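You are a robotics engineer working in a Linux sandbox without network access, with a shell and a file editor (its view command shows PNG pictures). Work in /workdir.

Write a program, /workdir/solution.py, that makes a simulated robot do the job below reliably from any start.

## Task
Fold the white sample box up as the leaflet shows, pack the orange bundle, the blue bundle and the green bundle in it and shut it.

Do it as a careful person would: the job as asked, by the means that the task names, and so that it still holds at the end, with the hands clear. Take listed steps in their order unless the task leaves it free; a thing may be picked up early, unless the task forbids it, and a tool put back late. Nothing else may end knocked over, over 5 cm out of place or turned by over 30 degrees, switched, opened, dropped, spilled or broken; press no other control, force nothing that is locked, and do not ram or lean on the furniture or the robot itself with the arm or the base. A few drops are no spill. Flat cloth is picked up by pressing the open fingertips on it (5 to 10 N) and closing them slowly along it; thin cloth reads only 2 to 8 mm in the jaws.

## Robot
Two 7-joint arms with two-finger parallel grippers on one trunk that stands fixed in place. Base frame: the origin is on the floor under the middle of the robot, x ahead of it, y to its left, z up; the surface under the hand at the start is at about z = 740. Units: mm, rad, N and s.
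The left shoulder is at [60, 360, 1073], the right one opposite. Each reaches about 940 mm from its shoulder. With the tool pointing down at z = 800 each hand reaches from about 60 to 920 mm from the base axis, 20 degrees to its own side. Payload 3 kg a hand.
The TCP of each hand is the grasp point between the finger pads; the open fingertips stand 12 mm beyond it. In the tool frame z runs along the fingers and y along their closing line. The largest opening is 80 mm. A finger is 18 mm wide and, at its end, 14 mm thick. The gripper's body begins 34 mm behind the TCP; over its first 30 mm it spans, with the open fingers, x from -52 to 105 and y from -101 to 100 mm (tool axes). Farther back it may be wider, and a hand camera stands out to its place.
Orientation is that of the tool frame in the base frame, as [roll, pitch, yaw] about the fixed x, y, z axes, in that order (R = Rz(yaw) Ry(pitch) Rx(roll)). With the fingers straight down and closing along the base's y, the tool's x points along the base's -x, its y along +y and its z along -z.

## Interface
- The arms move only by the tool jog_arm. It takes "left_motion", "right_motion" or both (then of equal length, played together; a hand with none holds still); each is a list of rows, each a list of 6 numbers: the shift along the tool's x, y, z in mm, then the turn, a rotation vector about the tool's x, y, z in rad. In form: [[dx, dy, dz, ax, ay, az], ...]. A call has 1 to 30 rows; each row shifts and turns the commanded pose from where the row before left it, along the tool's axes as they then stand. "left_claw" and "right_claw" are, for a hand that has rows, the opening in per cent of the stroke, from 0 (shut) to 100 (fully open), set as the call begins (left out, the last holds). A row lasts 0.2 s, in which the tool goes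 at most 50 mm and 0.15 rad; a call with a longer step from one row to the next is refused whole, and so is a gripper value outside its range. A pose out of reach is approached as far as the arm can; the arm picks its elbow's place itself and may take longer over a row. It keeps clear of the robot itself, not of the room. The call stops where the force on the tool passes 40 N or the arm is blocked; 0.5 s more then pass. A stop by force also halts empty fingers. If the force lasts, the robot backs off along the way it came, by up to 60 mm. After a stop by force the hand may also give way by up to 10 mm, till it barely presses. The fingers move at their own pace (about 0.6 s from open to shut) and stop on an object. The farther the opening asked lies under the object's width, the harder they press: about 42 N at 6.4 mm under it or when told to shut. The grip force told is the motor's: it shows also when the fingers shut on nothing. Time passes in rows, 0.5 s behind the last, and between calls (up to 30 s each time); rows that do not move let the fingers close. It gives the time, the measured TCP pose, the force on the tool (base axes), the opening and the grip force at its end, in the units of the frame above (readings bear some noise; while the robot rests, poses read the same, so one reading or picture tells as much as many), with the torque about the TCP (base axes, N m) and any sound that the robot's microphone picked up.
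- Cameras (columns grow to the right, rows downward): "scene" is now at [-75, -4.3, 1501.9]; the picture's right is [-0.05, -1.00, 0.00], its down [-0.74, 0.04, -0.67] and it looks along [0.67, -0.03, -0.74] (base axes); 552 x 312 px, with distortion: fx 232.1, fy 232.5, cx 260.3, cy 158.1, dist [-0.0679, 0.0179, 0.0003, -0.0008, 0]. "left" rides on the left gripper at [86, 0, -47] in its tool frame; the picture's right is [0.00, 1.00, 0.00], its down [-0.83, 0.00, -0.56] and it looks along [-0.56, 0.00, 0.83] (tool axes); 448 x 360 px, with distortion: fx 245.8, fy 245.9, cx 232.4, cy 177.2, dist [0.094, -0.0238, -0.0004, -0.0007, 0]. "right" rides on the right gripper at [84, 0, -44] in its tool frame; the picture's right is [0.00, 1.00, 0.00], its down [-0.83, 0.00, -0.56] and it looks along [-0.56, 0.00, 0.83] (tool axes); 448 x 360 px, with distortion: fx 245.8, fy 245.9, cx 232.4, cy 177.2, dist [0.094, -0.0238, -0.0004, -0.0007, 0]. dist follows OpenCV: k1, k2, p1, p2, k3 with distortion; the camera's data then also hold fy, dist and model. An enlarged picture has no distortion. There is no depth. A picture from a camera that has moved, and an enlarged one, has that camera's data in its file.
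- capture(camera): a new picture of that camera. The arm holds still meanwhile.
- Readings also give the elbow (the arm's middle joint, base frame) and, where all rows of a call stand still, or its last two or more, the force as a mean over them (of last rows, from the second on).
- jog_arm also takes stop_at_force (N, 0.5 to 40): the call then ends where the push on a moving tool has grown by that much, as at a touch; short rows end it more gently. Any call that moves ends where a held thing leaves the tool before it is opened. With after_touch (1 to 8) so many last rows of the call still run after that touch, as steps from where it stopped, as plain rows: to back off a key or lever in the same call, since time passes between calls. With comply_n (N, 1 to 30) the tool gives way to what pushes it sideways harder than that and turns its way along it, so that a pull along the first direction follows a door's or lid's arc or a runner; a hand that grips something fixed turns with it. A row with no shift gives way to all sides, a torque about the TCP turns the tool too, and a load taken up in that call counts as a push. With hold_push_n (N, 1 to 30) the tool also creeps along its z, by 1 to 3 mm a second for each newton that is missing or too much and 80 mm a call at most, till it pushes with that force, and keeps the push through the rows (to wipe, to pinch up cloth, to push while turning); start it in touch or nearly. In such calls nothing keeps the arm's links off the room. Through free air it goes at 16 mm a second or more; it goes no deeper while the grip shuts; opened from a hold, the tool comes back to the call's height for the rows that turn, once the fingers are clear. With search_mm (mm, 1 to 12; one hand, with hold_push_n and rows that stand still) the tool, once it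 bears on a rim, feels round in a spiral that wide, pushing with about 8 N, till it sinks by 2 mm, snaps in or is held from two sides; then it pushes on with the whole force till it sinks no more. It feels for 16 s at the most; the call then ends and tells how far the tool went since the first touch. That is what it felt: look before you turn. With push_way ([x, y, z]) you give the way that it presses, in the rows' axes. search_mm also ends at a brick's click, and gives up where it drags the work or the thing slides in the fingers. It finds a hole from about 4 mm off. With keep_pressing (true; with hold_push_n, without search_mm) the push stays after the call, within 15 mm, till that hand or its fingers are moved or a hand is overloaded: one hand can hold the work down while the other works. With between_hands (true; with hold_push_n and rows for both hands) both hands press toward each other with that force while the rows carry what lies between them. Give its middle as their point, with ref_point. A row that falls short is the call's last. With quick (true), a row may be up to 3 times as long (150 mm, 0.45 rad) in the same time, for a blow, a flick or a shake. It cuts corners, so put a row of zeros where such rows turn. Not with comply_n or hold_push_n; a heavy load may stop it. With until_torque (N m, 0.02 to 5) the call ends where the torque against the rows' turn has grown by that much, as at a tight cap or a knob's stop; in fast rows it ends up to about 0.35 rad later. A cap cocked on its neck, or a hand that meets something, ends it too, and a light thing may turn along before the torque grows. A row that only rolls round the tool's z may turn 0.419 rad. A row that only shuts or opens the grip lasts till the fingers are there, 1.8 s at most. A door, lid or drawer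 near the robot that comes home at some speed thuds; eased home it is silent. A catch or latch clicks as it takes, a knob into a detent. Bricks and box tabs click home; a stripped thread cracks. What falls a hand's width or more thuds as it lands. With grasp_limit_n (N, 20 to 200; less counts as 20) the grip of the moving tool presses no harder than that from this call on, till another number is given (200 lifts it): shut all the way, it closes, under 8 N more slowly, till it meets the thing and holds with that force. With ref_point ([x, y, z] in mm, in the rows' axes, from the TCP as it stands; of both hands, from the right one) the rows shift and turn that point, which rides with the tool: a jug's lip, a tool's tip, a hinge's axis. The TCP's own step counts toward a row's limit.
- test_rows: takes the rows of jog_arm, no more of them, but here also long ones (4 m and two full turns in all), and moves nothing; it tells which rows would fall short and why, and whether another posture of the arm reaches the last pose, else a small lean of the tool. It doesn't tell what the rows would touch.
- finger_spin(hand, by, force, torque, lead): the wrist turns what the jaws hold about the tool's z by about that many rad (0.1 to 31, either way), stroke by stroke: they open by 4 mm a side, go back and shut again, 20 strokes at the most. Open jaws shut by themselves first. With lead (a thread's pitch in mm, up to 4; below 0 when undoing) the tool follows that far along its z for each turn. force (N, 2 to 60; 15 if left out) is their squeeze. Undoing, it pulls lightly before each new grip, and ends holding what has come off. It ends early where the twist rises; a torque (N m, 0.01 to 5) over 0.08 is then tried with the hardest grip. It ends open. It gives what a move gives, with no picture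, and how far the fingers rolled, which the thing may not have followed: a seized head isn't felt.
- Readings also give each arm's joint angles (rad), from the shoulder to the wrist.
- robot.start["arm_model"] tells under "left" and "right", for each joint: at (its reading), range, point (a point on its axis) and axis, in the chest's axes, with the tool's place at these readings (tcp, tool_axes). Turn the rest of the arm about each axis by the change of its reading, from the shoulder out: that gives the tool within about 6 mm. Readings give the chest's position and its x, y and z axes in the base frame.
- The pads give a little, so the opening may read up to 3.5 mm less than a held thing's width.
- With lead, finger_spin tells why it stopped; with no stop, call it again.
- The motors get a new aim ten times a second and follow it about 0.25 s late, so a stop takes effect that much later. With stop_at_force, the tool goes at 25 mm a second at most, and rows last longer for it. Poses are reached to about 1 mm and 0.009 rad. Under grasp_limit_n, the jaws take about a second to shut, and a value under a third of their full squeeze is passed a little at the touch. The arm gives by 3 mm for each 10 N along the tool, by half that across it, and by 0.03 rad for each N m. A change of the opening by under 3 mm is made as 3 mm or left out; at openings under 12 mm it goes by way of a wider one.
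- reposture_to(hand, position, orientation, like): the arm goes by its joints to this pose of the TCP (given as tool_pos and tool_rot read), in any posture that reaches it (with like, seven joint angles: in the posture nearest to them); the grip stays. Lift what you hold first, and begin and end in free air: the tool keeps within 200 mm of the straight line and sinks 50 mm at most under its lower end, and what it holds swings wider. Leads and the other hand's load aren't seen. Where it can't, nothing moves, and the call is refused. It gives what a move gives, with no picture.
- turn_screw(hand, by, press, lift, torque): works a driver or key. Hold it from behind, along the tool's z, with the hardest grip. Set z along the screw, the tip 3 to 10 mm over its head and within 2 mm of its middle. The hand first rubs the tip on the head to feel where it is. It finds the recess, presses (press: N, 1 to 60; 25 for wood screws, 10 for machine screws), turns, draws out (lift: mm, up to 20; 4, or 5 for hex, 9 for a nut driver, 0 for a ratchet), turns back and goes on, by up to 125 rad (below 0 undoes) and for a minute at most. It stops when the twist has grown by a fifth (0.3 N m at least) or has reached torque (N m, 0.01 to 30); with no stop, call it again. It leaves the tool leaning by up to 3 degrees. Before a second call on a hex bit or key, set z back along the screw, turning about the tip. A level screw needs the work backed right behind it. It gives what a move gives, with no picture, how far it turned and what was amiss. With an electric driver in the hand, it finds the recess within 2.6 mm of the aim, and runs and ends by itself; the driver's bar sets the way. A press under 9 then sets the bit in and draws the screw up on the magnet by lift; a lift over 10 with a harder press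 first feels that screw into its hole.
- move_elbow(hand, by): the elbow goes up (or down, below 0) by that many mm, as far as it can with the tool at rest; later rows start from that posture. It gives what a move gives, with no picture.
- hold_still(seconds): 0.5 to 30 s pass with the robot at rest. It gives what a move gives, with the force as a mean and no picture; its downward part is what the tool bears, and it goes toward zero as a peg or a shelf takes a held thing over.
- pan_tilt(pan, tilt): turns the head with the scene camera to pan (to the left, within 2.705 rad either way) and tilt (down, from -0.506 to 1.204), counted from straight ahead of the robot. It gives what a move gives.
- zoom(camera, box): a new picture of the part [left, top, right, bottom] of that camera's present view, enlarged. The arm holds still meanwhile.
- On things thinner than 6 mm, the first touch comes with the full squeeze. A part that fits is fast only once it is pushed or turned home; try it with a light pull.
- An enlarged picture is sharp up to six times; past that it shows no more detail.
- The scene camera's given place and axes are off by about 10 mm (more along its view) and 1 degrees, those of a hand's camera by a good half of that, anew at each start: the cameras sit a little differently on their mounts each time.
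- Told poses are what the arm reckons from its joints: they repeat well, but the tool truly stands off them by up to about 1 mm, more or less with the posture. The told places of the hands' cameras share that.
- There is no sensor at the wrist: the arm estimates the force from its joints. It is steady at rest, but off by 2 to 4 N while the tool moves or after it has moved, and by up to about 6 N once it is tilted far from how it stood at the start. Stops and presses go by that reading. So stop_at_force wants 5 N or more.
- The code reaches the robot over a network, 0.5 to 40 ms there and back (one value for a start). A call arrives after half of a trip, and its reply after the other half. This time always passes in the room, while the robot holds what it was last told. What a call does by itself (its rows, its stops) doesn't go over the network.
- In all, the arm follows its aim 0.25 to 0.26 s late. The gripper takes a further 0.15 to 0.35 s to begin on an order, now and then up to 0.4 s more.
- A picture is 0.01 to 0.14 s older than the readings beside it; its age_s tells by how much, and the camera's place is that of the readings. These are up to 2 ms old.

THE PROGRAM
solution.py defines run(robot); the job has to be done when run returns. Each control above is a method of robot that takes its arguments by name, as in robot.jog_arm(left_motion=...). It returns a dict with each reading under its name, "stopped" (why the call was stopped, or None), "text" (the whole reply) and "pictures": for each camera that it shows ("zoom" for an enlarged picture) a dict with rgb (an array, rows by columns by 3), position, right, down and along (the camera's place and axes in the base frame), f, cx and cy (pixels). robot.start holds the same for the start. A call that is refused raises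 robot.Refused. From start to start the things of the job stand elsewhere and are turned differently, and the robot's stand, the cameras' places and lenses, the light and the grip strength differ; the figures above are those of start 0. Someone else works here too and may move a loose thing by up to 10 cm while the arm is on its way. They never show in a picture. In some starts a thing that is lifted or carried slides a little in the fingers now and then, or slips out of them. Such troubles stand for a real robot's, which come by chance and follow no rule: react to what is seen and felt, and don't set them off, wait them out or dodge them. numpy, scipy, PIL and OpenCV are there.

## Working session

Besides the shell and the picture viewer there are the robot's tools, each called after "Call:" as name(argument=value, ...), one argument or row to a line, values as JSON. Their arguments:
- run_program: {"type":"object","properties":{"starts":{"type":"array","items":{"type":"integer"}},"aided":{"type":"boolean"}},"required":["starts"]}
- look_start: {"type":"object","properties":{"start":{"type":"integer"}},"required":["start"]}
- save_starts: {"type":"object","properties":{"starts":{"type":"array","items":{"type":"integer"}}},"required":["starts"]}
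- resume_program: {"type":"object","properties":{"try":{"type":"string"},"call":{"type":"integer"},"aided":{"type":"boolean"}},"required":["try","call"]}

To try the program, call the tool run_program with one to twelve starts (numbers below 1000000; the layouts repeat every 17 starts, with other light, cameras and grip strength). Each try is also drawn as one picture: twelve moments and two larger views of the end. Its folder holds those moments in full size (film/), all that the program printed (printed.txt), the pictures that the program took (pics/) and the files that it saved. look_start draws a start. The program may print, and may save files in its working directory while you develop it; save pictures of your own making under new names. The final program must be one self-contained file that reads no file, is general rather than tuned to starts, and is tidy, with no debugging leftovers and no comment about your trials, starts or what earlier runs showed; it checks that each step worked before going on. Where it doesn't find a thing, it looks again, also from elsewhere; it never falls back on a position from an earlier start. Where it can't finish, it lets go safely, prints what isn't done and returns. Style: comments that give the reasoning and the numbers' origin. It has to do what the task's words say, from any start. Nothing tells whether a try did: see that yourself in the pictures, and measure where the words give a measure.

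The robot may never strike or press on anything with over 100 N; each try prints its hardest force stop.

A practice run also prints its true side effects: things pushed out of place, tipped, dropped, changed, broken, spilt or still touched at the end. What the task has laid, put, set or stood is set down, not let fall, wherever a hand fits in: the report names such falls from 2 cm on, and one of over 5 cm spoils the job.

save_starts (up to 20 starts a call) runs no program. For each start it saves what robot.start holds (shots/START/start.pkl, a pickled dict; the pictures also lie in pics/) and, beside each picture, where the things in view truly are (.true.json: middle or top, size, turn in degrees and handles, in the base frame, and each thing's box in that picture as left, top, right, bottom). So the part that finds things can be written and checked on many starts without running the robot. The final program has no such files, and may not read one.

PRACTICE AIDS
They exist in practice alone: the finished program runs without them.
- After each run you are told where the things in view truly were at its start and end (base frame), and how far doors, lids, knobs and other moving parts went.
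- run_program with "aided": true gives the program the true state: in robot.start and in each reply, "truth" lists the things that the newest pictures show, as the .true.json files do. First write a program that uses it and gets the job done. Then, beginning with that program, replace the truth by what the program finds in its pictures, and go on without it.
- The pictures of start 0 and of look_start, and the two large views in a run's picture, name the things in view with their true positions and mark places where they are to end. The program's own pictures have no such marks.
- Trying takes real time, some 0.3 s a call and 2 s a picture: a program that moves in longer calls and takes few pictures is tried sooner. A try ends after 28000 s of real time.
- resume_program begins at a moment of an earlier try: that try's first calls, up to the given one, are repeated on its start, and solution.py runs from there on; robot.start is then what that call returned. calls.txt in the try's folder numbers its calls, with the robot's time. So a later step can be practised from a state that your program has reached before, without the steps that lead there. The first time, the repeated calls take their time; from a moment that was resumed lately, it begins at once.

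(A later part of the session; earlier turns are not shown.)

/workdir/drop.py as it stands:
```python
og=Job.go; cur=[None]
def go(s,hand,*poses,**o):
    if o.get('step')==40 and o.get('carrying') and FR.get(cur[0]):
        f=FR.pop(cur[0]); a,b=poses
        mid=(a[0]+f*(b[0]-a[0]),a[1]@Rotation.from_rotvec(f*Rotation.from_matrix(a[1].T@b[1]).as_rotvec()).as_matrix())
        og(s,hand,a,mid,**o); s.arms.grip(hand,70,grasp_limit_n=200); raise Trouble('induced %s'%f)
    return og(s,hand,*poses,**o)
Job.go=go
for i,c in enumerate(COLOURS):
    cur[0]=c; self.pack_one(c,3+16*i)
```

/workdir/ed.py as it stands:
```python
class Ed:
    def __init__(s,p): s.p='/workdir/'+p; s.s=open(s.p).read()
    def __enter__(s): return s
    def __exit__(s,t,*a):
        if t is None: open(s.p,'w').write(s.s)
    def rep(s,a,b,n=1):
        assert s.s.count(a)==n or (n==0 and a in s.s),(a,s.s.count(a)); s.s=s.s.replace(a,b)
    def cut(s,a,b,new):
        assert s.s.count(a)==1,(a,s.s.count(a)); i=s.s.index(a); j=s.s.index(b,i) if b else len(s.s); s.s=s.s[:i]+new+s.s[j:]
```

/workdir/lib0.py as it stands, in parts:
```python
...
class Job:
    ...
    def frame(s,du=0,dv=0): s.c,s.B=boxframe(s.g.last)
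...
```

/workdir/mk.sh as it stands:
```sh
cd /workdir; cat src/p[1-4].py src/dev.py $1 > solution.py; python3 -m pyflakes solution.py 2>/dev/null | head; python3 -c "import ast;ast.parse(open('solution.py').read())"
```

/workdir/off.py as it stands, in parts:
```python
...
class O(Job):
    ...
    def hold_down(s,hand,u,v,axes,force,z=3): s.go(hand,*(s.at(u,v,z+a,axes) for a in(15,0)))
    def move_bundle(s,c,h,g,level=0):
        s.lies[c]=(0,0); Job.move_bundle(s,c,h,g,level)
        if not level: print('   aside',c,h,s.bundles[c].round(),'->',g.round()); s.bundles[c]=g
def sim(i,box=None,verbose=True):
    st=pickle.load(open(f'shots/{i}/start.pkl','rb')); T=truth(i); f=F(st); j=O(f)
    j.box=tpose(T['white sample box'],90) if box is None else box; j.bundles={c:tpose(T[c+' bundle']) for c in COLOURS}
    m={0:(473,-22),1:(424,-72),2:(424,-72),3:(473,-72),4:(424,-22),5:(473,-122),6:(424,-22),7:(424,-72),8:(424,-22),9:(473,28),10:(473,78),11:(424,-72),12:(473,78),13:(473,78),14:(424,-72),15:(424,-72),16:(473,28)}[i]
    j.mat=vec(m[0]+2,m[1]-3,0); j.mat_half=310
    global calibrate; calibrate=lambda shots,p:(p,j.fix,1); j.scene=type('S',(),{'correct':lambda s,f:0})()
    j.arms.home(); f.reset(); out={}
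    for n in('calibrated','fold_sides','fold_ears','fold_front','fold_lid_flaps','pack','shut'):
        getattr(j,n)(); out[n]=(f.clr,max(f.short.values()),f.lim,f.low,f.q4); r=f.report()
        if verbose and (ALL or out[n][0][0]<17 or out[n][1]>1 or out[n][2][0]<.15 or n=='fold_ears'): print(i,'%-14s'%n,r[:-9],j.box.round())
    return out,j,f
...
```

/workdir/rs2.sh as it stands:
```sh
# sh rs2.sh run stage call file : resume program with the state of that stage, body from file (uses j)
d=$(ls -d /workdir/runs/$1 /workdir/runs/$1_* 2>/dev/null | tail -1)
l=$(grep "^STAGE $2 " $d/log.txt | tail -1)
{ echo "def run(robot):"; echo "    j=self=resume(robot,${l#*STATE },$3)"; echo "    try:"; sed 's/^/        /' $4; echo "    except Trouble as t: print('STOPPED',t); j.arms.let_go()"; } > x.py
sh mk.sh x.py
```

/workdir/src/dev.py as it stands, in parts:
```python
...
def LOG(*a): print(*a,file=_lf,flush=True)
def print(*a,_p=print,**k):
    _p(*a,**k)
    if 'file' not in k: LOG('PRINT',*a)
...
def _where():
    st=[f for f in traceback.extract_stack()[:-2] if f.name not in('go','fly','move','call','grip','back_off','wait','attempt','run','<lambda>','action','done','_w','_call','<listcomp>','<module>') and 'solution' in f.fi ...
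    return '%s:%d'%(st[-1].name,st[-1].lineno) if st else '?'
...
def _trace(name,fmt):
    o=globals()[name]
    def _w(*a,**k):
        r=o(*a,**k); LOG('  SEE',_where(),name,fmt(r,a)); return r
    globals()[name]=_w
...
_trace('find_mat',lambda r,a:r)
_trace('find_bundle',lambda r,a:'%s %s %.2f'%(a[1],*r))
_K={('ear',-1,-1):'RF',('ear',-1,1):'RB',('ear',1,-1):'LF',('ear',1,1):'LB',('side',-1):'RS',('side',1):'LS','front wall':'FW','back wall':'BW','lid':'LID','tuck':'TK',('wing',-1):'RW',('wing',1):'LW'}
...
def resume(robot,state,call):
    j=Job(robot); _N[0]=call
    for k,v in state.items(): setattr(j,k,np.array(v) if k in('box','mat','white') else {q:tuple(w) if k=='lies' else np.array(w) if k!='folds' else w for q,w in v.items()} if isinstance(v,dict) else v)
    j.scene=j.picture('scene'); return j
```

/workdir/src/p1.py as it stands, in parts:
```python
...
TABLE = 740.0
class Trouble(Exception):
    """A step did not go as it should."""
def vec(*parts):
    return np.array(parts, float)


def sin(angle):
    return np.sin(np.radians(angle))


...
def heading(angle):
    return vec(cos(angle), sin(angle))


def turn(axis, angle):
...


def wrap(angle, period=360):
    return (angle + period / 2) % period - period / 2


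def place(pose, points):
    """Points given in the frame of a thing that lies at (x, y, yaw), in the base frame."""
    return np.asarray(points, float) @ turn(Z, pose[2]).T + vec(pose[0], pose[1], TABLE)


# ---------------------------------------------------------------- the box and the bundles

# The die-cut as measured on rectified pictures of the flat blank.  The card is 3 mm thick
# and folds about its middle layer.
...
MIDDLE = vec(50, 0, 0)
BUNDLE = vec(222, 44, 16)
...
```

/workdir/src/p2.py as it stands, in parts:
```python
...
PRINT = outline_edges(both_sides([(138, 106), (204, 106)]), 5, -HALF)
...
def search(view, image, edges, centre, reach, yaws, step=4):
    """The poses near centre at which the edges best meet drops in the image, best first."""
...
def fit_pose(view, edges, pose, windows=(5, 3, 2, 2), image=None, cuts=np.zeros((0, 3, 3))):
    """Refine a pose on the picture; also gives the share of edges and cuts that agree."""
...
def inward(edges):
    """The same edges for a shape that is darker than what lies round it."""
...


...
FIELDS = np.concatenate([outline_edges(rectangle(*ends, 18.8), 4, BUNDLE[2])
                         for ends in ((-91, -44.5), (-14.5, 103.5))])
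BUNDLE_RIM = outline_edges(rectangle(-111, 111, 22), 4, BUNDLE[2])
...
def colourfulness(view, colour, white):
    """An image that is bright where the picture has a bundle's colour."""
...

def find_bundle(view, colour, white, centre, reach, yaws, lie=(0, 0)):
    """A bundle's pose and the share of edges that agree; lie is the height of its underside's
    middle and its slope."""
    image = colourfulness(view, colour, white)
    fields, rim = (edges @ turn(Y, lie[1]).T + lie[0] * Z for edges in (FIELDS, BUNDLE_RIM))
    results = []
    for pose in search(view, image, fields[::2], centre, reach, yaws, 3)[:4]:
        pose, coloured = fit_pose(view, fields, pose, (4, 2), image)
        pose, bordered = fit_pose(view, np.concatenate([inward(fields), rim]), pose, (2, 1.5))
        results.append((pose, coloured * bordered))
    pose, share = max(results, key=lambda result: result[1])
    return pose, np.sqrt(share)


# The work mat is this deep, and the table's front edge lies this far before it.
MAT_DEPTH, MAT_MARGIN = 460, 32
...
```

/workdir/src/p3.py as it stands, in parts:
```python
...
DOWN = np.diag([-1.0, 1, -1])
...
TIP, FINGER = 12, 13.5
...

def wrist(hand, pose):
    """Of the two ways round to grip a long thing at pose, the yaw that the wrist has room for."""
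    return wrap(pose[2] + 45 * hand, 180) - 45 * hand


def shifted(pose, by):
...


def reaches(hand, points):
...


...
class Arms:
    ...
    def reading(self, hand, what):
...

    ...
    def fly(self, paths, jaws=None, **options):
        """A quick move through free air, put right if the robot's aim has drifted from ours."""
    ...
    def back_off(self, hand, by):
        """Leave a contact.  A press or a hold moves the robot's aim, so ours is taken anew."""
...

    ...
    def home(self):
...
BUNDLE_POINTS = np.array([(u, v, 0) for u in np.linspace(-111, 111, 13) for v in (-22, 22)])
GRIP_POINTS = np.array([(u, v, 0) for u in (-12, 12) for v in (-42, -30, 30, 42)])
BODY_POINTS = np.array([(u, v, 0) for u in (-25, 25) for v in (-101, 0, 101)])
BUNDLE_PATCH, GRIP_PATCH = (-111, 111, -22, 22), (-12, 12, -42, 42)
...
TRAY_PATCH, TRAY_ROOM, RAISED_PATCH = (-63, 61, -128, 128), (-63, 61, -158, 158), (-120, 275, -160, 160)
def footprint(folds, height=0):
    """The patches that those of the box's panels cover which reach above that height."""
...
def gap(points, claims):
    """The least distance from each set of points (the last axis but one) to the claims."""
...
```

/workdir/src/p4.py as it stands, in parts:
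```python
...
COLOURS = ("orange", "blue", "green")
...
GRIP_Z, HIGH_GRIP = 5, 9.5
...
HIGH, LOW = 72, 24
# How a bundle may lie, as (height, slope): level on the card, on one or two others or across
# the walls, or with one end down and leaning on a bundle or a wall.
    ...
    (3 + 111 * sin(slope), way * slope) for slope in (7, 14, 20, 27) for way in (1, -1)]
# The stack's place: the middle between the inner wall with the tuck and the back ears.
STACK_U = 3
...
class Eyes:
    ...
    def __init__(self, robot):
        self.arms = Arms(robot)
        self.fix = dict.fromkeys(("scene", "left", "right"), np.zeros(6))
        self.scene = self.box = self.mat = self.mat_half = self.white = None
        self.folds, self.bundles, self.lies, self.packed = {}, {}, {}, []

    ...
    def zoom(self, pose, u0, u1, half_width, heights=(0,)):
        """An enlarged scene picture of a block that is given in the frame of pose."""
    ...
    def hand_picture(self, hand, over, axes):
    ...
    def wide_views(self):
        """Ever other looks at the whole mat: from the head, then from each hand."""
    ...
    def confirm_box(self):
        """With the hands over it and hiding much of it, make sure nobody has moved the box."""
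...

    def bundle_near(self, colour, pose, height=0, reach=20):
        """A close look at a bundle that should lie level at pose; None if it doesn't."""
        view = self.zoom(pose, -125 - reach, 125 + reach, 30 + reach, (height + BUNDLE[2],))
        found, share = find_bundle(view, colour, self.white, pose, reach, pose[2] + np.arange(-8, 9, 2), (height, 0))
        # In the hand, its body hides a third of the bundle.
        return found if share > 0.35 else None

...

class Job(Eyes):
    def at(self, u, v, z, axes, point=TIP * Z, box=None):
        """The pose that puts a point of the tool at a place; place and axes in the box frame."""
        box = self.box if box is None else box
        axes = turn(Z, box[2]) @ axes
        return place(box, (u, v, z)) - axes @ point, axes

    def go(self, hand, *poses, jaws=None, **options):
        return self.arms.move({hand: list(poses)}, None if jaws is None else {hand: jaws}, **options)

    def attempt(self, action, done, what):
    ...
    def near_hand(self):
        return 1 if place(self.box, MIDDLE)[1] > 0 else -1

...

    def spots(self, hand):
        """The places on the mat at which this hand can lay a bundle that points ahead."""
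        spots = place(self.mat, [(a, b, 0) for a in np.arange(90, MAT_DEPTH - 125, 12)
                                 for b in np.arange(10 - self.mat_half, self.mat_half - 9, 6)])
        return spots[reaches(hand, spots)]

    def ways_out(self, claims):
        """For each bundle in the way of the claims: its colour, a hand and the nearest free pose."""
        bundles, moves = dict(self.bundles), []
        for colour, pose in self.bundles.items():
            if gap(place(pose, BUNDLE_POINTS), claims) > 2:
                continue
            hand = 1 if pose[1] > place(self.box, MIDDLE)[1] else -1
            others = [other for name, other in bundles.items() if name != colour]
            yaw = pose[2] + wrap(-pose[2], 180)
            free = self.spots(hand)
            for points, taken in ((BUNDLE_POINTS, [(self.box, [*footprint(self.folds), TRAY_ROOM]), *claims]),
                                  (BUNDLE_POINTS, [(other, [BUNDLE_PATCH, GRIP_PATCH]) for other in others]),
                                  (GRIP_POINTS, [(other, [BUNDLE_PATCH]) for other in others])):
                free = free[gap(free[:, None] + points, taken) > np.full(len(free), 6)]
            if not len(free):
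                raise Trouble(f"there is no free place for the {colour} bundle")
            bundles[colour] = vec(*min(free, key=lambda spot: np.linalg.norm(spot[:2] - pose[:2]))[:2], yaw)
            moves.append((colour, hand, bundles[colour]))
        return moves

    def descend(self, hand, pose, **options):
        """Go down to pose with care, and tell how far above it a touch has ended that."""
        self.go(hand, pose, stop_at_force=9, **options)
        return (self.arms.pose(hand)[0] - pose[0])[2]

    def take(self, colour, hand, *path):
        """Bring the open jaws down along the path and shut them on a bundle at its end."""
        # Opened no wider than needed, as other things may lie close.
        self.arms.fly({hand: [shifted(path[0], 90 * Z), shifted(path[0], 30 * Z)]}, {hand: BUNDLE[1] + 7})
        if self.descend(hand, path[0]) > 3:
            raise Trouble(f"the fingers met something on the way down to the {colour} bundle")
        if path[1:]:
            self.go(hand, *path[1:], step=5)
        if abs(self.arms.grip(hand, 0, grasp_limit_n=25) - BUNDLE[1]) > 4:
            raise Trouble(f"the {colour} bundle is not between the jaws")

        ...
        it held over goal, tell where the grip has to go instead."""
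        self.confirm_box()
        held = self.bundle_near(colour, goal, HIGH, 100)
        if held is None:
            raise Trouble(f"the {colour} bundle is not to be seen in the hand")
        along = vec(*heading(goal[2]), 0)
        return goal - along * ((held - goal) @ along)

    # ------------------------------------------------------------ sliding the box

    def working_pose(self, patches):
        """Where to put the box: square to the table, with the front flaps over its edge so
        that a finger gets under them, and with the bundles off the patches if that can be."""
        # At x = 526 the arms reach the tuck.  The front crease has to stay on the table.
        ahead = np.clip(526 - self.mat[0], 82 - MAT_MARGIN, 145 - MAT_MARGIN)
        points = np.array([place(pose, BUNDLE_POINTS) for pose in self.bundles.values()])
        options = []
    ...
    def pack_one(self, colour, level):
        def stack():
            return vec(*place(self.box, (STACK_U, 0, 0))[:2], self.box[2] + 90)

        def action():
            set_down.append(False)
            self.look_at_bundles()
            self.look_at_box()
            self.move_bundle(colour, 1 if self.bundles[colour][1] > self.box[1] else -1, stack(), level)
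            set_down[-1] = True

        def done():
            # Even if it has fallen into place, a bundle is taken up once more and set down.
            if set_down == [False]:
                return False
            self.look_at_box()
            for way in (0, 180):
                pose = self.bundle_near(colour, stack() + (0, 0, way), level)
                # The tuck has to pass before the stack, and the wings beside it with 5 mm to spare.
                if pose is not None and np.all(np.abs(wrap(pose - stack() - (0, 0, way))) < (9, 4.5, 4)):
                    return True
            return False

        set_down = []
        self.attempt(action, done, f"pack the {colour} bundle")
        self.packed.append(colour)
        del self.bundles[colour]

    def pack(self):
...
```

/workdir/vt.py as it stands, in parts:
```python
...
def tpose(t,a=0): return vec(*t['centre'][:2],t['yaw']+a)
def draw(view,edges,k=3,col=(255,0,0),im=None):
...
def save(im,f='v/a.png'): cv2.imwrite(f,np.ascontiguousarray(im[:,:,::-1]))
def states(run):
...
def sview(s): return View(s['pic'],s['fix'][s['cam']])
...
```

View /workdir/runs/057_start9/film.png

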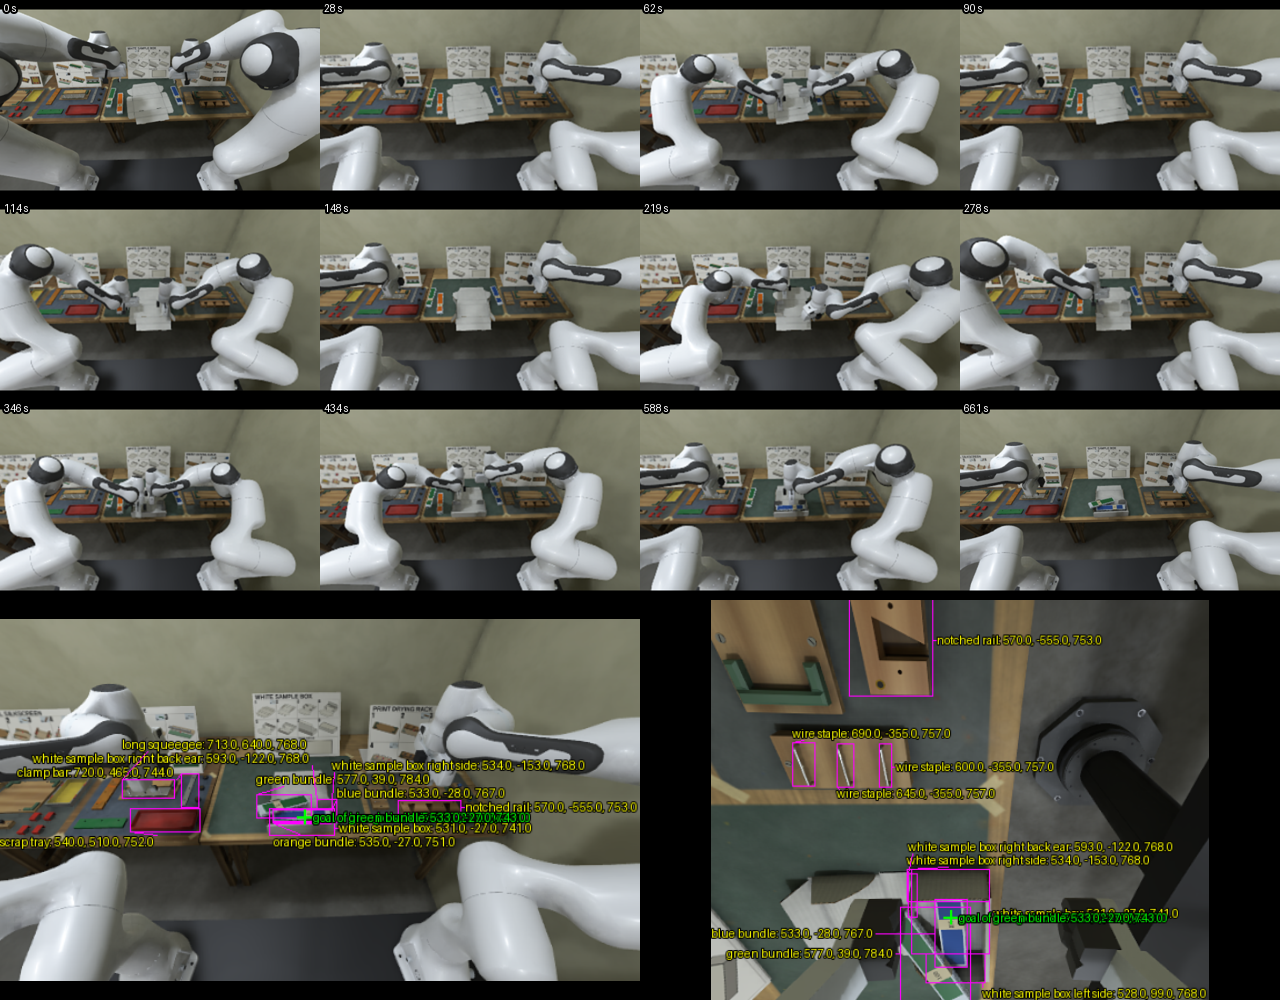

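```bash
cd /workdir && python3 - <<'E'
from ed import Ed
with Ed('src/p1.py') as e:
    e.rep('''    """Points given in the frame of a thing that lies at (x, y, yaw), in the base frame."""
    return np.asarray(points, float) @ turn(Z, pose[2]).T + vec(pose[0], pose[1], TABLE)''',
'''    """Points given in the frame of a thing that lies at pose, in the base frame.

    A pose is (x, y, yaw), followed by (height, slope, roll) unless the thing lies on the table.
    """
    points = np.asarray(points, float)
    if len(pose) > 3:
        points = points @ (turn(Y, pose[4]) @ turn(X, pose[5])).T + pose[3] * Z
    return points @ turn(Z, pose[2]).T + vec(pose[0], pose[1], TABLE)''')
with Ed('src/p2.py') as e:
    e.cut('def find_bundle(','# The work mat is this deep','''def fit_bundle(view, image, pose, lie=np.zeros(6)):
    """Refine a bundle's pose on its colour, then on its white border; gives the share of edges
    that agree, too.  lie is how it is raised and tipped besides."""
    fields, rim = (place(lie, edges) - TABLE * Z for edges in (FIELDS, BUNDLE_RIM))
    pose, coloured = fit_pose(view, fields, pose, (4, 2), image)
    pose, bordered = fit_pose(view, np.concatenate([inward(fields), rim]), pose, (2, 1.5))
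    return pose, np.sqrt(coloured * bordered)


def find_bundle(view, colour, white, centre, reach, yaws, height=0, slope=0):
    """The (x, y, yaw) of a bundle that lies at this height and slope, and its fit."""
    image, lie = colourfulness(view, colour, white), vec(0, 0, 0, height, slope, 0)
    poses = search(view, image, place(lie, FIELDS[::2]) - TABLE * Z, centre, reach, yaws, 3)[:4]
    return max((fit_bundle(view, image, pose, lie) for pose in poses), key=lambda result: result[1])


def find_bundle_astray(view, colour, white, centre):
    """The whole pose of a bundle that may have come down on something, and its fit.  From as
    close as a hand's camera, its size and shape tell how it lies."""
    # Level on the card, on other bundles or across the walls, or leaning with one end down.
    lies = [(height, 0) for height in (3, 25, 50)] + [(3 + 111 * abs(sin(slope)), slope) for slope in (-24, -12, 12, 24)]
    results = []
    for lie in lies:
        pose = np.r_[find_bundle(view, colour, white, centre, 110, np.arange(0.0, 360, 4), *lie)[0], lie, 0]
        for _ in range(2):
            pose, share = fit_bundle(view, colourfulness(view, colour, white), pose)
        results.append((pose, share))
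    return max(results, key=lambda result: result[1])


''')
E
cat > t10.py <<'E'
exec(open('vt.py').read())
of=fit_bundle
for run in sys.argv[1:]:
  for s in states(run):
    if 'bundle_astray' not in s['where'] and 'hand_picture' not in s['where'] or 'calibrated' in s['where']: continue
    v=sview(s); c=[c for c in('orange','blue','green') if s['T'].get(c[:2],[0]*5)[4]][-1:] or ['orange']; c=c[0]; T=s['T'][c[:2]]; t=time.time()
    p,sh=find_bundle_astray(v,c,s['white'],vec(T[0]+15,T[1]-10)); m=place(p,(0,0,8)); up=place(p,(0,0,9))-m
    print(s['call'],c,T,p,'%.2f'%sh,'mid',m,'tilt %.0f'%np.degrees(np.arccos(up[2])),'%.1fs'%(time.time()-t))
    im=draw(v,place(p,np.concatenate([FIELDS,BUNDLE_RIM])),2); save(im)
E
python3 t10.py 057_start9
```

```text
313 orange (549, 156, 750, -21, 2) [547.87 156.54 339.04   2.88  -0.33   0.22] 0.95 mid [547.82 156.53 750.88] tilt 0 1.7s
330 orange (548, 151, 750, -24, 1) [545.88 151.67 336.34   4.4   -0.09  -0.15] 0.97 mid [545.88 151.69 752.4 ] tilt 0 1.9s
400 green (577, 38, 784, -59, 18) [576.39  41.75 301.38  36.67  15.71   8.92] 0.87 mid [576.44  39.28 784.28] tilt 18 1.8s
417 green (577, 39, 784, -59, 18) [576.55  42.08 301.5   36.88  15.77   8.84] 0.87 mid [576.63  39.61 784.48] tilt 18 1.8s
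```

View /workdir/v/a.png

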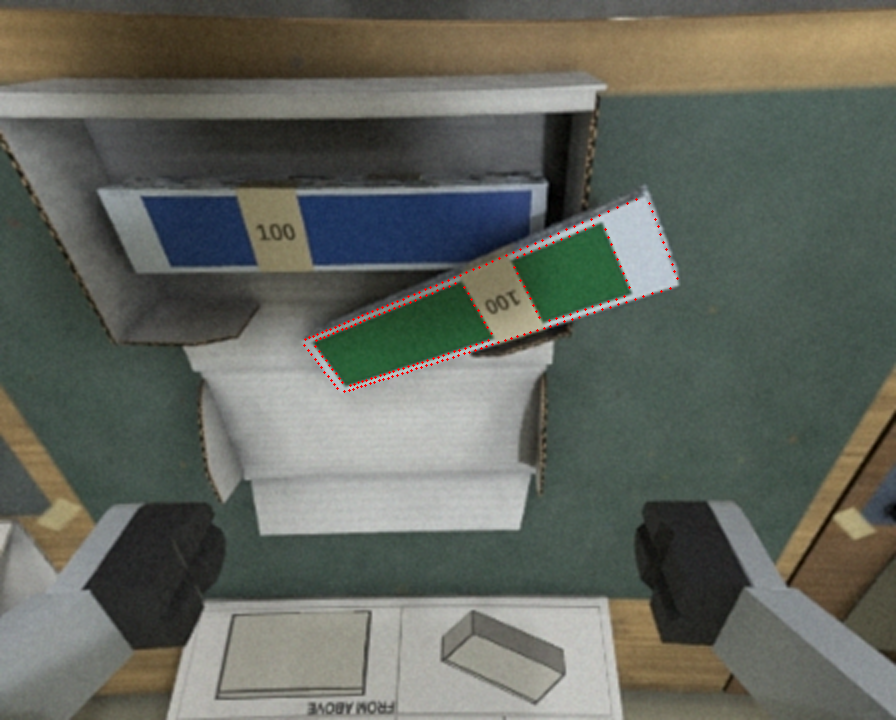

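```bash
cd /workdir && python3 - <<'E'
from ed import Ed
with Ed('src/p4.py') as e:
    e.cut('''# How a bundle may lie, as''','''# The stack's place''','')
    e.rep("self.folds, self.bundles, self.lies, self.packed = {}, {}, {}, []","self.folds, self.bundles, self.packed = {}, {}, []")
    e.cut('''    def bundle_near(''','''

class Job(Eyes):''','''    def bundle_near(self, colour, pose, reach=20):
        """A close look at a bundle that should lie level at pose; None if it doesn't."""
        view = self.zoom(pose, -125 - reach, 125 + reach, 30 + reach, (BUNDLE[2],))
        found, share = find_bundle(view, colour, self.white, pose, reach, pose[2] + np.arange(-8, 9, 2), pose[3])
        # In the hand, its body hides a third of the bundle.
        return found if share > 0.35 else None

    def others(self, colour, height=0):
        """What the other bundles claim, of those that reach above that height."""
        return [(pose, [BUNDLE_PATCH]) for name, pose in self.bundles.items()
                if name != colour and pose[3] + BUNDLE[2] > height]

    def on_something(self, colour, pose):
        return gap(place(pose, BUNDLE_POINTS * [1, 0.7, 1]), [(self.box, footprint(self.folds)), *self.others(colour)]) == 0

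    def look_at_bundles(self):
        """Find the bundles that are still to be packed."""
        missing = [colour for colour in COLOURS if colour not in self.packed]
        for view in self.wide_views():
            for colour in list(missing):
                pose, share = find_bundle(view, colour, self.white, place(self.mat, (200, 0, 0)), 420, np.arange(0.0, 360, 4))
                if share < 0.45 or self.on_something(colour, pose):
                    over = vec(min(pose[0] - 90, 700), pose[1], TABLE + 240)
                    pose, share = find_bundle_astray(self.hand_picture(side_of(pose), over, DOWN), colour, self.white, pose)
                    self.arms.home()
                elif (close := self.bundle_near(colour, pose)) is not None:
                    pose = close
                if share > 0.45:
                    self.bundles[colour] = pose
                    missing.remove(colour)
            if not missing:
                return
        raise Trouble(f"the {missing[0]} bundle is not to be seen")
''')
    e.rep('''        return 1 if place(self.box, MIDDLE)[1] > 0 else -1''','''        return side_of(place(self.box, MIDDLE))''')
    e.cut('''    def spots(self, hand):''','''    def ways_out''','')
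    e.cut('''        bundles, moves = dict(self.bundles), []''','''    def descend(''','''        spots = place(self.mat, [(a, b, 0) for a in np.arange(90, MAT_DEPTH - 125, 12)
                                 for b in np.arange(10 - self.mat_half, self.mat_half - 9, 6)])
        bundles, moves = dict(self.bundles), []
        for colour, pose in self.bundles.items():
            if gap(place(pose, BUNDLE_POINTS), claims) > 2 and not self.on_something(colour, pose):
                continue
            hand = side_of(pose[:2] - place(self.box, MIDDLE)[:2])
            others = [other for name, other in bundles.items() if name != colour]
            free = spots[reaches(hand, spots)]
            for points, taken in ((BUNDLE_POINTS, [(self.box, [*footprint(self.folds), TRAY_ROOM]), *claims]),
                                  (BUNDLE_POINTS, [(other, [BUNDLE_PATCH, GRIP_PATCH]) for other in others]),
                                  (GRIP_POINTS, [(other, [BUNDLE_PATCH]) for other in others])):
                free = free[gap(free[:, None] + points, taken) > np.full(len(free), 6)]
            if not len(free):
                raise Trouble(f"there is no free place for the {colour} bundle")
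            spot = min(free, key=lambda spot: np.linalg.norm(spot[:2] - pose[:2]))
            bundles[colour] = lying(spot, pose[2] + wrap(-pose[2], 180))
            moves.append((colour, hand, bundles[colour]))
        return moves

''')
    e.cut('''    def take(self, colour, hand, *path):''','''    # ------------------------------------------------------------ sliding the box''','''    def way_in(self, colour, hand):
        """Where along a bundle, as near its middle as may be, the fingers have room to come
        down, and how much.  If something lies alongside all of it, that is beyond an end."""
        pose, options = self.bundles[colour], []
        # A bundle that has come down on the box may have pushed a flap out of its place.
        enough = 1 if pose[3] < 8 else 15
        for along in (-125, *range(-102, 103, 6), 125):
            points = place(pose, GRIP_POINTS + (along, 0, GRIP_Z))
            tips = points[:, 2].mean() - TABLE
            # A wall meets the finger at its root, which is 9 mm thicker.
            room = min(gap(points, self.others(colour, tips)), gap(points, [(self.box, footprint(self.folds, tips))]) - 9)
            options.append((reaches(hand, points.mean(0)), min(room, enough) - abs(along) / 200, along, room))
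        return max(options)[2:]

    def move_bundle(self, colour, hand, goal):
        """Take a bundle and lay it at goal, either end first."""
        def holding(pose, along):
            axes = turn(Z, pose[2]) @ turn(Y, pose[4])
            return (place(pose, (along, 0, BUNDLE[2] / 2)) + (grip + TIP - BUNDLE[2] / 2) * axes[:, 2],
                    axes @ turn(Z, wrist(hand, start) - start[2]) @ DOWN)

        def lowest_tips(pose):
            """The hand's body, 46 mm above the tips, has to clear the walls."""
            return 12 if gap(place(pose, BODY_POINTS + at * X), [(self.box, [TRAY_PATCH])]) < 5 else 0

        def over(pose, height):
            return holding(lying(pose, pose[2], height), at)

        start = self.bundles[colour]
        entry, room = self.way_in(colour, hand)
        at = np.clip(entry, -102, 102)
        goal = lying(goal, start[2] + wrist(hand, goal) - wrist(hand, start), goal[3])
        grip = np.clip(lowest_tips(start) - start[3], GRIP_Z, HIGH_GRIP)
        swept = np.concatenate([place(pose, BUNDLE_POINTS) for pose in np.linspace(start, goal, 12)])
        carry = HIGH if gap(swept, [(self.box, [RAISED_PATCH])]) == 0 else LOW
        grasp = holding(start, at)
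        lifted = shifted(grasp, max(carry - start[3] + 111 * abs(sin(start[4])), 10) * Z)
        self.take(colour, hand, holding(start, entry), grasp, BUNDLE[1] + 7 + np.clip(room, 0, 10))
        try:
            self.go(hand, lifted, over(goal, carry), step=40, carrying=True)
            if goal[3]:
                goal = self.aimed_anew(colour, goal)
                self.go(hand, over(goal, carry), carrying=True)
            if self.descend(hand, over(goal, max(goal[3], lowest_tips(goal) - grip)), carrying=True) > 12:
                raise Trouble(f"the {colour} bundle came down on something")
        except Trouble:
            if abs(self.arms.reading(hand, "opening") - BUNDLE[1]) < 4:
                self.go(hand, shifted(self.arms.aim[hand], (lifted[0] - self.arms.aim[hand][0]) * Z), lifted, carrying=True)
                self.descend(hand, grasp, carrying=True)
            raise
        finally:
            self.arms.grip(hand, BUNDLE[1] + 9, grasp_limit_n=200)
            self.arms.back_off(hand, 100 * Z)

    def take(self, colour, hand, entry, grasp, opening):
        """Come down at entry, go on to grasp, which pushes aside what lies too close, and grip."""
        self.arms.fly({hand: [shifted(entry, 90 * Z), shifted(entry, 30 * Z)]}, {hand: opening})
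        if self.descend(hand, entry) > 3:
            raise Trouble(f"the fingers met something on the way down to the {colour} bundle")
        self.go(hand, grasp, step=5)
        if abs(self.arms.grip(hand, 0, grasp_limit_n=25) - BUNDLE[1]) > 4:
            raise Trouble(f"the {colour} bundle is not between the jaws")

    def aimed_anew(self, colour, goal):
        """A bundle may have been shifted before the jaws shut, or have slid in them since.  With
        it held over goal, tell where the grip has to go instead."""
        self.confirm_box()
        held = self.bundle_near(colour, lying(goal, goal[2], HIGH), 100)
        if held is None:
            raise Trouble(f"the {colour} bundle is not to be seen in the hand")
        along = heading(goal[2])
        return lying(goal[:2] - along * ((held - goal)[:2] @ along), *goal[2:4])

''')
    e.rep('''        def stack():
            return vec(*place(self.box, (STACK_U, 0, 0))[:2], self.box[2] + 90)''','''        def stack(way=90):
            return lying(place(self.box, (STACK_U, 0, 0)), self.box[2] + way, level)''')
    e.rep('''self.move_bundle(colour, 1 if self.bundles[colour][1] > self.box[1] else -1, stack(), level)''','''self.move_bundle(colour, side_of(self.bundles[colour][:2] - self.box[:2]), stack())''')
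    e.rep('''            for way in (0, 180):
                pose = self.bundle_near(colour, stack() + (0, 0, way), level)
                # The tuck has to pass before the stack, and the wings beside it with 5 mm to spare.
                if pose is not None and np.all(np.abs(wrap(pose - stack() - (0, 0, way))) < (9, 4.5, 4)):
                    return True''','''            for way in (90, -90):
                pose = self.bundle_near(colour, stack(way))
                # The tuck has to pass before the stack, and the wings beside it with 5 mm to spare.
                if pose is not None and np.all(np.abs(wrap(pose - stack(way)))[:3] < (9, 4.5, 4)):
                    self.bundles[colour] = pose
                    return True''')
    e.rep('''        self.packed.append(colour)
        del self.bundles[colour]
''','''        self.packed.append(colour)
''')
with Ed('src/p3.py') as e:
    e.rep('''def wrist(hand, pose):''','''def side_of(point):
    return 1 if point[1] > 0 else -1


def wrist(hand, pose):''')
with Ed('src/p1.py') as e:
    e.rep('''

# ---------------------------------------------------------------- the box and the bundles''','''

def lying(spot, yaw, height=0, slope=0):
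    return vec(spot[0], spot[1], yaw, height, slope, 0)


# ---------------------------------------------------------------- the box and the bundles''')
with Ed('src/p2.py') as e:
    e.rep('''    """The (x, y, yaw) of a bundle that lies at this height and slope, and its fit."""
    image, lie = colourfulness(view, colour, white), vec(0, 0, 0, height, slope, 0)
    poses = search(view, image, place(lie, FIELDS[::2]) - TABLE * Z, centre, reach, yaws, 3)[:4]
    return max((fit_bundle(view, image, pose, lie) for pose in poses), key=lambda result: result[1])''',
'''    """The pose of a bundle that lies at this height and slope, and its fit."""
    image, lie = colourfulness(view, colour, white), lying((0, 0), 0, height, slope)
    poses = search(view, image, place(lie, FIELDS[::2]) - TABLE * Z, centre, reach, yaws, 3)[:4]
    pose, share = max((fit_bundle(view, image, pose, lie) for pose in poses), key=lambda result: result[1])
    return lying(pose, pose[2], height, slope), share''')
    e.rep('''        pose = np.r_[find_bundle(view, colour, white, centre, 110, np.arange(0.0, 360, 4), *lie)[0], lie, 0]''',
          '''        pose, _ = find_bundle(view, colour, white, centre, 110, np.arange(0.0, 360, 4), *lie)''')
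with Ed('src/dev.py') as e:
    e.rep("{q:tuple(w) if k=='lies' else np.array(w) if k!='folds' else w for q,w in v.items()}","{q:np.r_[w,0,0,0][:6] if k=='bundles' else np.array(w) if k!='folds' else w for q,w in v.items()}")
    e.rep("_trace('find_bundle',lambda r,a:'%s %s %.2f'%(a[1],*r))","""_fb=find_bundle
def find_bundle(*a):
    r=_fb(*a)
    if sys._getframe(1).f_code.co_name!='find_bundle_astray': LOG('  SEE',_where(),'find_bundle %s %s %.2f'%(a[1],r[0][:3],r[1]))
    return r
_trace('find_bundle_astray',lambda r,a:'%s %s fit=%.2f'%(a[1],*r))
def _wi(self,*a,_o=Job.way_in):
    r=_o(self,*a); LOG('  way_in',a,r); return r
Job.way_in=_wi""")
with Ed('off.py') as e:
    e.rep('''    def move_bundle(s,c,h,g,level=0):
        s.lies[c]=(0,0); Job.move_bundle(s,c,h,g,level)
        if not level: print('   aside',c,h,s.bundles[c].round(),'->',g.round()); s.bundles[c]=g''','''    def move_bundle(s,c,h,g):
        w=s.way_in(c,h); Job.move_bundle(s,c,h,g)
        if w[0]: print('   way_in',c,w)
        if not g[3]: print('   aside',c,h,s.bundles[c][:3].round(),'->',g[:3].round()); s.bundles[c]=g''')
    e.rep("j.bundles={c:tpose(T[c+' bundle']) for c in COLOURS}","j.bundles={c:np.r_[tpose(T[c+' bundle']),0,0,0] for c in COLOURS}")
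E
sh mk.sh; python3 off.py 0 1 2 3 4 5 6 7 8 9 10 11 12 13 14 15 16 | grep -v "fold_ears" | cut -c1-150
```

```text
0 shut           arms  28 nub/l6 | short 0 0 | low 24 rnub | q4min 1.06 | lim 0.10 l7 | xmax 873  [538. -60.   0.]
   aside blue -1 [ 593. -362. -171.] -> [ 588. -363. -180.]
   aside orange 1 [646. 133.  -4.] -> [756. 153.   0.]
   aside blue -1 [ 666. -374.   -5.] -> [ 708. -375.    0.]
2 shut           arms  28 nub/l6 | short 0 0 | low 24 rnub | q4min 1.14 | lim 0.09 l7 | xmax 873  [538. -40.   0.]
   aside blue -1 [ 599. -349. -161.] -> [ 601. -351. -180.]
3 shut           arms  28 nub/l6 | short 0 0 | low 24 rnub | q4min 1.14 | lim 0.09 l7 | xmax 873  [538. -40.   0.]
   aside orange 1 [602. 170. 177.] -> [600. 185. 180.]
   aside orange 1 [ 711.   88. -170.] -> [ 577.  109. -180.]
6 shut           arms  21 bulge/nub | short 0 0 | low 24 rnub | q4min 1.03 | lim 0.14 r4 | xmax 873  [538. -55.   0.]
   aside orange 1 [649. 108.  -4.] -> [528. 123.   0.]
7 shut           arms  21 bulge/nub | short 0 0 | low 24 rnub | q4min 1.08 | lim 0.00 r3 | xmax 873  [538. -40.   0.]
8 shut           arms  28 nub/l6 | short 0 0 | low 24 rnub | q4min 1.14 | lim 0.10 l7 | xmax 873  [538. -40.   0.]
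   aside blue -1 [ 582. -363.   -2.] -> [ 576. -369.    0.]
15 shut           arms  28 nub/l6 | short 0 0 | low 24 rnub | q4min 1.14 | lim 0.09 l7 | xmax 873  [538. -40.   0.]
```

```bash
cd /workdir && cat > b.py <<'E'
W=dict(orange=125,blue=-102,green=-125)
Job.way_in=lambda s,c,h:(W[c],5)
self.pack()
E
sh rs2.sh 054_start9 pack 291 b.py
```

```text
(no output)
```

Call:
resume_program(
  try="054_start9",
  call=291,
  aided=true,
)

```text
start 9: the program ran to its end; ended at 545 s after 62 calls; force stops 0; side effects: none; picture: runs/058_start9/film.png
truly, at the start (base frame, mm): white sample box middle [592.0, -16.0, 741.0], turned -81.0 degrees; orange bundle middle [609.0, 222.0, 748.0], turned 6.0 degrees; white sample box inside top [594.0, -15.0, 743.0], turned -81.0 degrees; blue bundle middle [688.0, -257.0, 748.0], turned 8.0 degrees; green bundle middle [676.0, 309.0, 748.0], turned -3.0 degrees; wire staple middle [600.0, -355.0, 757.0], turned -90.0 degrees; wire staple middle [645.0, -355.0, 757.0], turned -90.0 degrees; white sample box right side middle [615.0, -167.0, 741.0], turned to 0.0 degrees (shut 90.0, open 0.0); white sample box right front ear middle [529.0, -180.0, 741.0], turned to -0.0 degrees (shut 90.0, open 0.0); wire staple middle [690.0, -355.0, 757.0], turned -90.0 degrees; white sample box right back ear middle [702.0, -154.0, 741.0], turned to 0.0 degrees (shut 90.0, open 0.0); white sample box left side middle [569.0, 136.0, 741.0], turned to 0.0 degrees (shut 90.0, open 0.0); white sample box left front ear middle [482.0, 122.0, 741.0], turned to -0.0 degrees (shut 90.0, open 0.0); white sample box left back ear middle [655.0, 149.0, 741.0], turned to 0.0 degrees (shut 90.0, open 0.0); white sample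 box right lid wing middle [786.0, -129.0, 741.0], turned to 0.0 degrees (shut 90.0, open 0.0); white sample box front wall middle [505.0, -29.0, 741.0], turned to -0.0 degrees (shut 90.0, open 0.0)
truly, at the end (base frame, mm): white sample box middle [528.0, -10.0, 741.0], turned -90.0 degrees; orange bundle middle [531.0, -11.0, 751.0], turned -90.0 degrees; white sample box inside top [529.0, -10.0, 743.0], turned -90.0 degrees; blue bundle middle [531.0, -10.0, 767.0], turned 89.0 degrees; green bundle middle [530.0, -11.0, 783.0], turned -90.0 degrees; wire staple middle [600.0, -355.0, 757.0], turned -90.0 degrees; scrap tray middle [540.0, 510.0, 752.0], turned -90.0 degrees; wire staple middle [645.0, -355.0, 757.0], turned -90.0 degrees; notched rail middle [570.0, -555.0, 753.0], turned -90.0 degrees; black thumb nut middle [650.0, 408.0, 747.0], turned -90.0 degrees; wire staple middle [690.0, -355.0, 757.0], turned -90.0 degrees; black thumb nut middle [720.0, 408.0, 747.0], turned -90.0 degrees; clamp bar middle [720.0, 465.0, 744.0], turned 0.0 degrees; white sample box right side middle [527.0, -137.0, 768.0], turned to 90.6 degrees (shut 90.0, open 0.0); white sample box left side middle [529.0, 116.0, 768.0], turned to 90.6 degrees (shut 90.0, open 0.0); long squeegee middle [713.0, 640.0, 768.0], turned -90.0 degrees
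truly, parts that move: white sample box right side turns from 90 (shut) to 0 (open) degrees: 0 at the start, 0 to 90.6 on the way, 90.6 at the end; white sample box right front ear turns from 90 (shut) to 0 (open) degrees: -0 at the start, -0 to -0 on the way, -0 at the end; white sample box right back ear turns from 90 (shut) to 0 (open) degrees: 0 at the start, 0 to 86.3 on the way, 86.3 at the end; white sample box left side turns from 90 (shut) to 0 (open) degrees: 0 at the start, 0 to 90.6 on the way, 90.6 at the end; white sample box left front ear turns from 90 (shut) to 0 (open) degrees: -0 at the start, -0 to -0 on the way, -0 at the end; white sample box left back ear turns from 90 (shut) to 0 (open) degrees: 0 at the start, 0 to 86 on the way, 86 at the end; white sample box right lid wing turns from 90 (shut) to 0 (open) degrees: 0 at the start, 0 to 98.1 on the way, 98.1 at the end; white sample box front wall turns from 90 (shut) to 0 (open) degrees: -0 at the start, -0 to 89.5 on the way, 89.5 at the end
```

```bash
cd /workdir && cat > lb.sh <<'E'
d=$(ls -d /workdir/runs/$1 /workdir/runs/$1_* 2>/dev/null | tail -1)
grep -v "home:\|let_go\|box .* ok$\|hand_picture" $d/log.txt | sed -n "/${2:-.}/,\$p" | sed 's/  */ /g; s/; the commanded.*//; s/ F\[[^]]*\]//; s/STATE.*//' | cut -c1-140 | grep -v "look_at_bundles.*find_bundle .* \(0\.[5-9]\|1\.\)\|bundle_near.* 0\.[6-9].$" | grep "=\|SEE\|way_in\|PRINT\|STOP"
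E
sh lb.sh 058
```

```text
#292 t474 picture:778 capture box=(528,-10,0,0) or=(609,222,748,6,0) bl=(688,-257,748,8,0) gr=(676,309,748,-3,0) RS=90.6 LS=90.6
#299 t481 take:1099 l d[ 0.9 -1.3 0.9] o55.8 LW=95.2 LB=86.0 TK=46.1 LID=0.0 BW=-0.0
#303 t490 move_bundle:1082 l d[0.4 0. 0.7] o43.7 or=(531,-10,820,-90,0) RB=86.3 WT=81.1 IW=98.0 FW=89.5 RW=98.1
#305 t490 zoom:787 zoom or=(530,-11,820,-90,0)
#306 t491 move_bundle:1085 l d[ 0.1 -0. 0.6] o43.7 or=(530,-10,820,-90,0)
#307 t494 descend:1040 l d[ 0.6 -0.6 0.2] o43.7 or=(531,-11,755,-90,0)
#308 t496 move_bundle:1094 l d[ 0.6 -0.6 0.2] o53.4 or=(531,-11,751,-90,0)
 SEE bundle_near:899 find_bundle orange [531.1 -22.6 90. ] 0.54
#323 t510 take:1103 r d[-0.3 0.7 0.9] o43.7 bl=(688,-256,748,8,0)
#324 t514 move_bundle:1082 r d[-1.1 0.9 2.1] o43.7 bl=(531,-8,821,89,1)
#327 t515 move_bundle:1085 r d[-0.9 0.6 1.4] o43.7 bl=(531,-11,821,89,1)
#328 t517 descend:1040 r d[-0.4 0.8 1.6] o43.7 bl=(531,-10,768,89,1)
#329 t519 move_bundle:1094 r d[-0.4 0.8 1.5] o53.4 bl=(531,-10,767,89,0)
#341 t532 take:1103 l d[-0.8 1.6 -1.4] o43.7 gr=(676,310,748,-3,0)
#342 t535 move_bundle:1082 l d[-1. 1.2 -2.5] o43.7 gr=(529,-11,818,-90,0)
#344 t535 zoom:787 zoom gr=(529,-11,819,-90,0)
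#346 t538 descend:1040 l d[-1. 1.3 -1.3] o43.7 gr=(530,-11,783,-90,0)
 SEE bundle_near:899 find_bundle green [529.7 -22.7 89.6] 0.51
```

```bash
cd /workdir && { echo "FR=dict(orange=.55,blue=.85,green=.7)"; cat drop.py; } > b.py; sh rs2.sh 054_start9 pack 291 b.py
```

```text
(no output)
```

Call:
resume_program(
  try="054_start9",
  call=291,
  aided=true,
)

```text
start 9: the program ran to its end; ended at 639 s after 118 calls; force stops 0; side effects: none; picture: runs/059_start9/film.png
truly, at the start (base frame, mm): white sample box middle [592.0, -16.0, 741.0], turned -81.0 degrees; orange bundle middle [609.0, 222.0, 748.0], turned 6.0 degrees; white sample box inside top [594.0, -15.0, 743.0], turned -81.0 degrees; blue bundle middle [688.0, -257.0, 748.0], turned 8.0 degrees; green bundle middle [676.0, 309.0, 748.0], turned -3.0 degrees; wire staple middle [600.0, -355.0, 757.0], turned -90.0 degrees; wire staple middle [645.0, -355.0, 757.0], turned -90.0 degrees; white sample box right side middle [615.0, -167.0, 741.0], turned to 0.0 degrees (shut 90.0, open 0.0); white sample box right front ear middle [529.0, -180.0, 741.0], turned to -0.0 degrees (shut 90.0, open 0.0); wire staple middle [690.0, -355.0, 757.0], turned -90.0 degrees; white sample box right back ear middle [702.0, -154.0, 741.0], turned to 0.0 degrees (shut 90.0, open 0.0); white sample box left side middle [569.0, 136.0, 741.0], turned to 0.0 degrees (shut 90.0, open 0.0); white sample box left front ear middle [482.0, 122.0, 741.0], turned to -0.0 degrees (shut 90.0, open 0.0); white sample box left back ear middle [655.0, 149.0, 741.0], turned to 0.0 degrees (shut 90.0, open 0.0); white sample box right lid wing middle [786.0, -129.0, 741.0], turned to 0.0 degrees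 (shut 90.0, open 0.0); white sample box front wall middle [505.0, -29.0, 741.0], turned to -0.0 degrees (shut 90.0, open 0.0)
truly, at the end (base frame, mm): white sample box middle [527.0, -11.0, 741.0], turned -90.0 degrees; orange bundle middle [529.0, -11.0, 751.0], turned -89.0 degrees; white sample box inside top [529.0, -11.0, 743.0], turned -90.0 degrees; blue bundle middle [528.0, -11.0, 767.0], turned 91.0 degrees; green bundle middle [529.0, -12.0, 783.0], turned -90.0 degrees; wire staple middle [600.0, -355.0, 757.0], turned -90.0 degrees; scrap tray middle [540.0, 510.0, 752.0], turned -90.0 degrees; wire staple middle [645.0, -355.0, 757.0], turned -90.0 degrees; notched rail middle [570.0, -555.0, 753.0], turned -90.0 degrees; wire staple middle [690.0, -355.0, 757.0], turned -90.0 degrees; black thumb nut middle [720.0, 408.0, 747.0], turned -90.0 degrees; clamp bar middle [720.0, 465.0, 744.0], turned 0.0 degrees; white sample box right side middle [527.0, -137.0, 768.0], turned to 90.6 degrees (shut 90.0, open 0.0); white sample box left side middle [528.0, 115.0, 768.0], turned to 91.4 degrees (shut 90.0, open 0.0); black thumb nut middle [790.0, 408.0, 747.0], turned -90.0 degrees; long squeegee middle [713.0, 640.0, 768.0], turned -90.0 degrees
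truly, parts that move: white sample box right side turns from 90 (shut) to 0 (open) degrees: 0 at the start, 0 to 90.6 on the way, 90.6 at the end; white sample box right front ear turns from 90 (shut) to 0 (open) degrees: -0 at the start, -0 to -0 on the way, -0 at the end; white sample box right back ear turns from 90 (shut) to 0 (open) degrees: 0 at the start, 0 to 86.3 on the way, 86.3 at the end; white sample box left side turns from 90 (shut) to 0 (open) degrees: 0 at the start, 0 to 91.5 on the way, 91.4 at the end; white sample box left front ear turns from 90 (shut) to 0 (open) degrees: -0 at the start, -0 to -0 on the way, -0 at the end; white sample box left back ear turns from 90 (shut) to 0 (open) degrees: 0 at the start, 0 to 86 on the way, 69.9 at the end; white sample box right lid wing turns from 90 (shut) to 0 (open) degrees: 0 at the start, 0 to 98.1 on the way, 98.1 at the end; white sample box front wall turns from 90 (shut) to 0 (open) degrees: -0 at the start, -0 to 89.5 on the way, 89.5 at the end
While trying to pack the orange bundle: induced 0.55
While trying to pack the blue bundle: induced 0.85
While trying to pack the green bundle: induced 0.7
```

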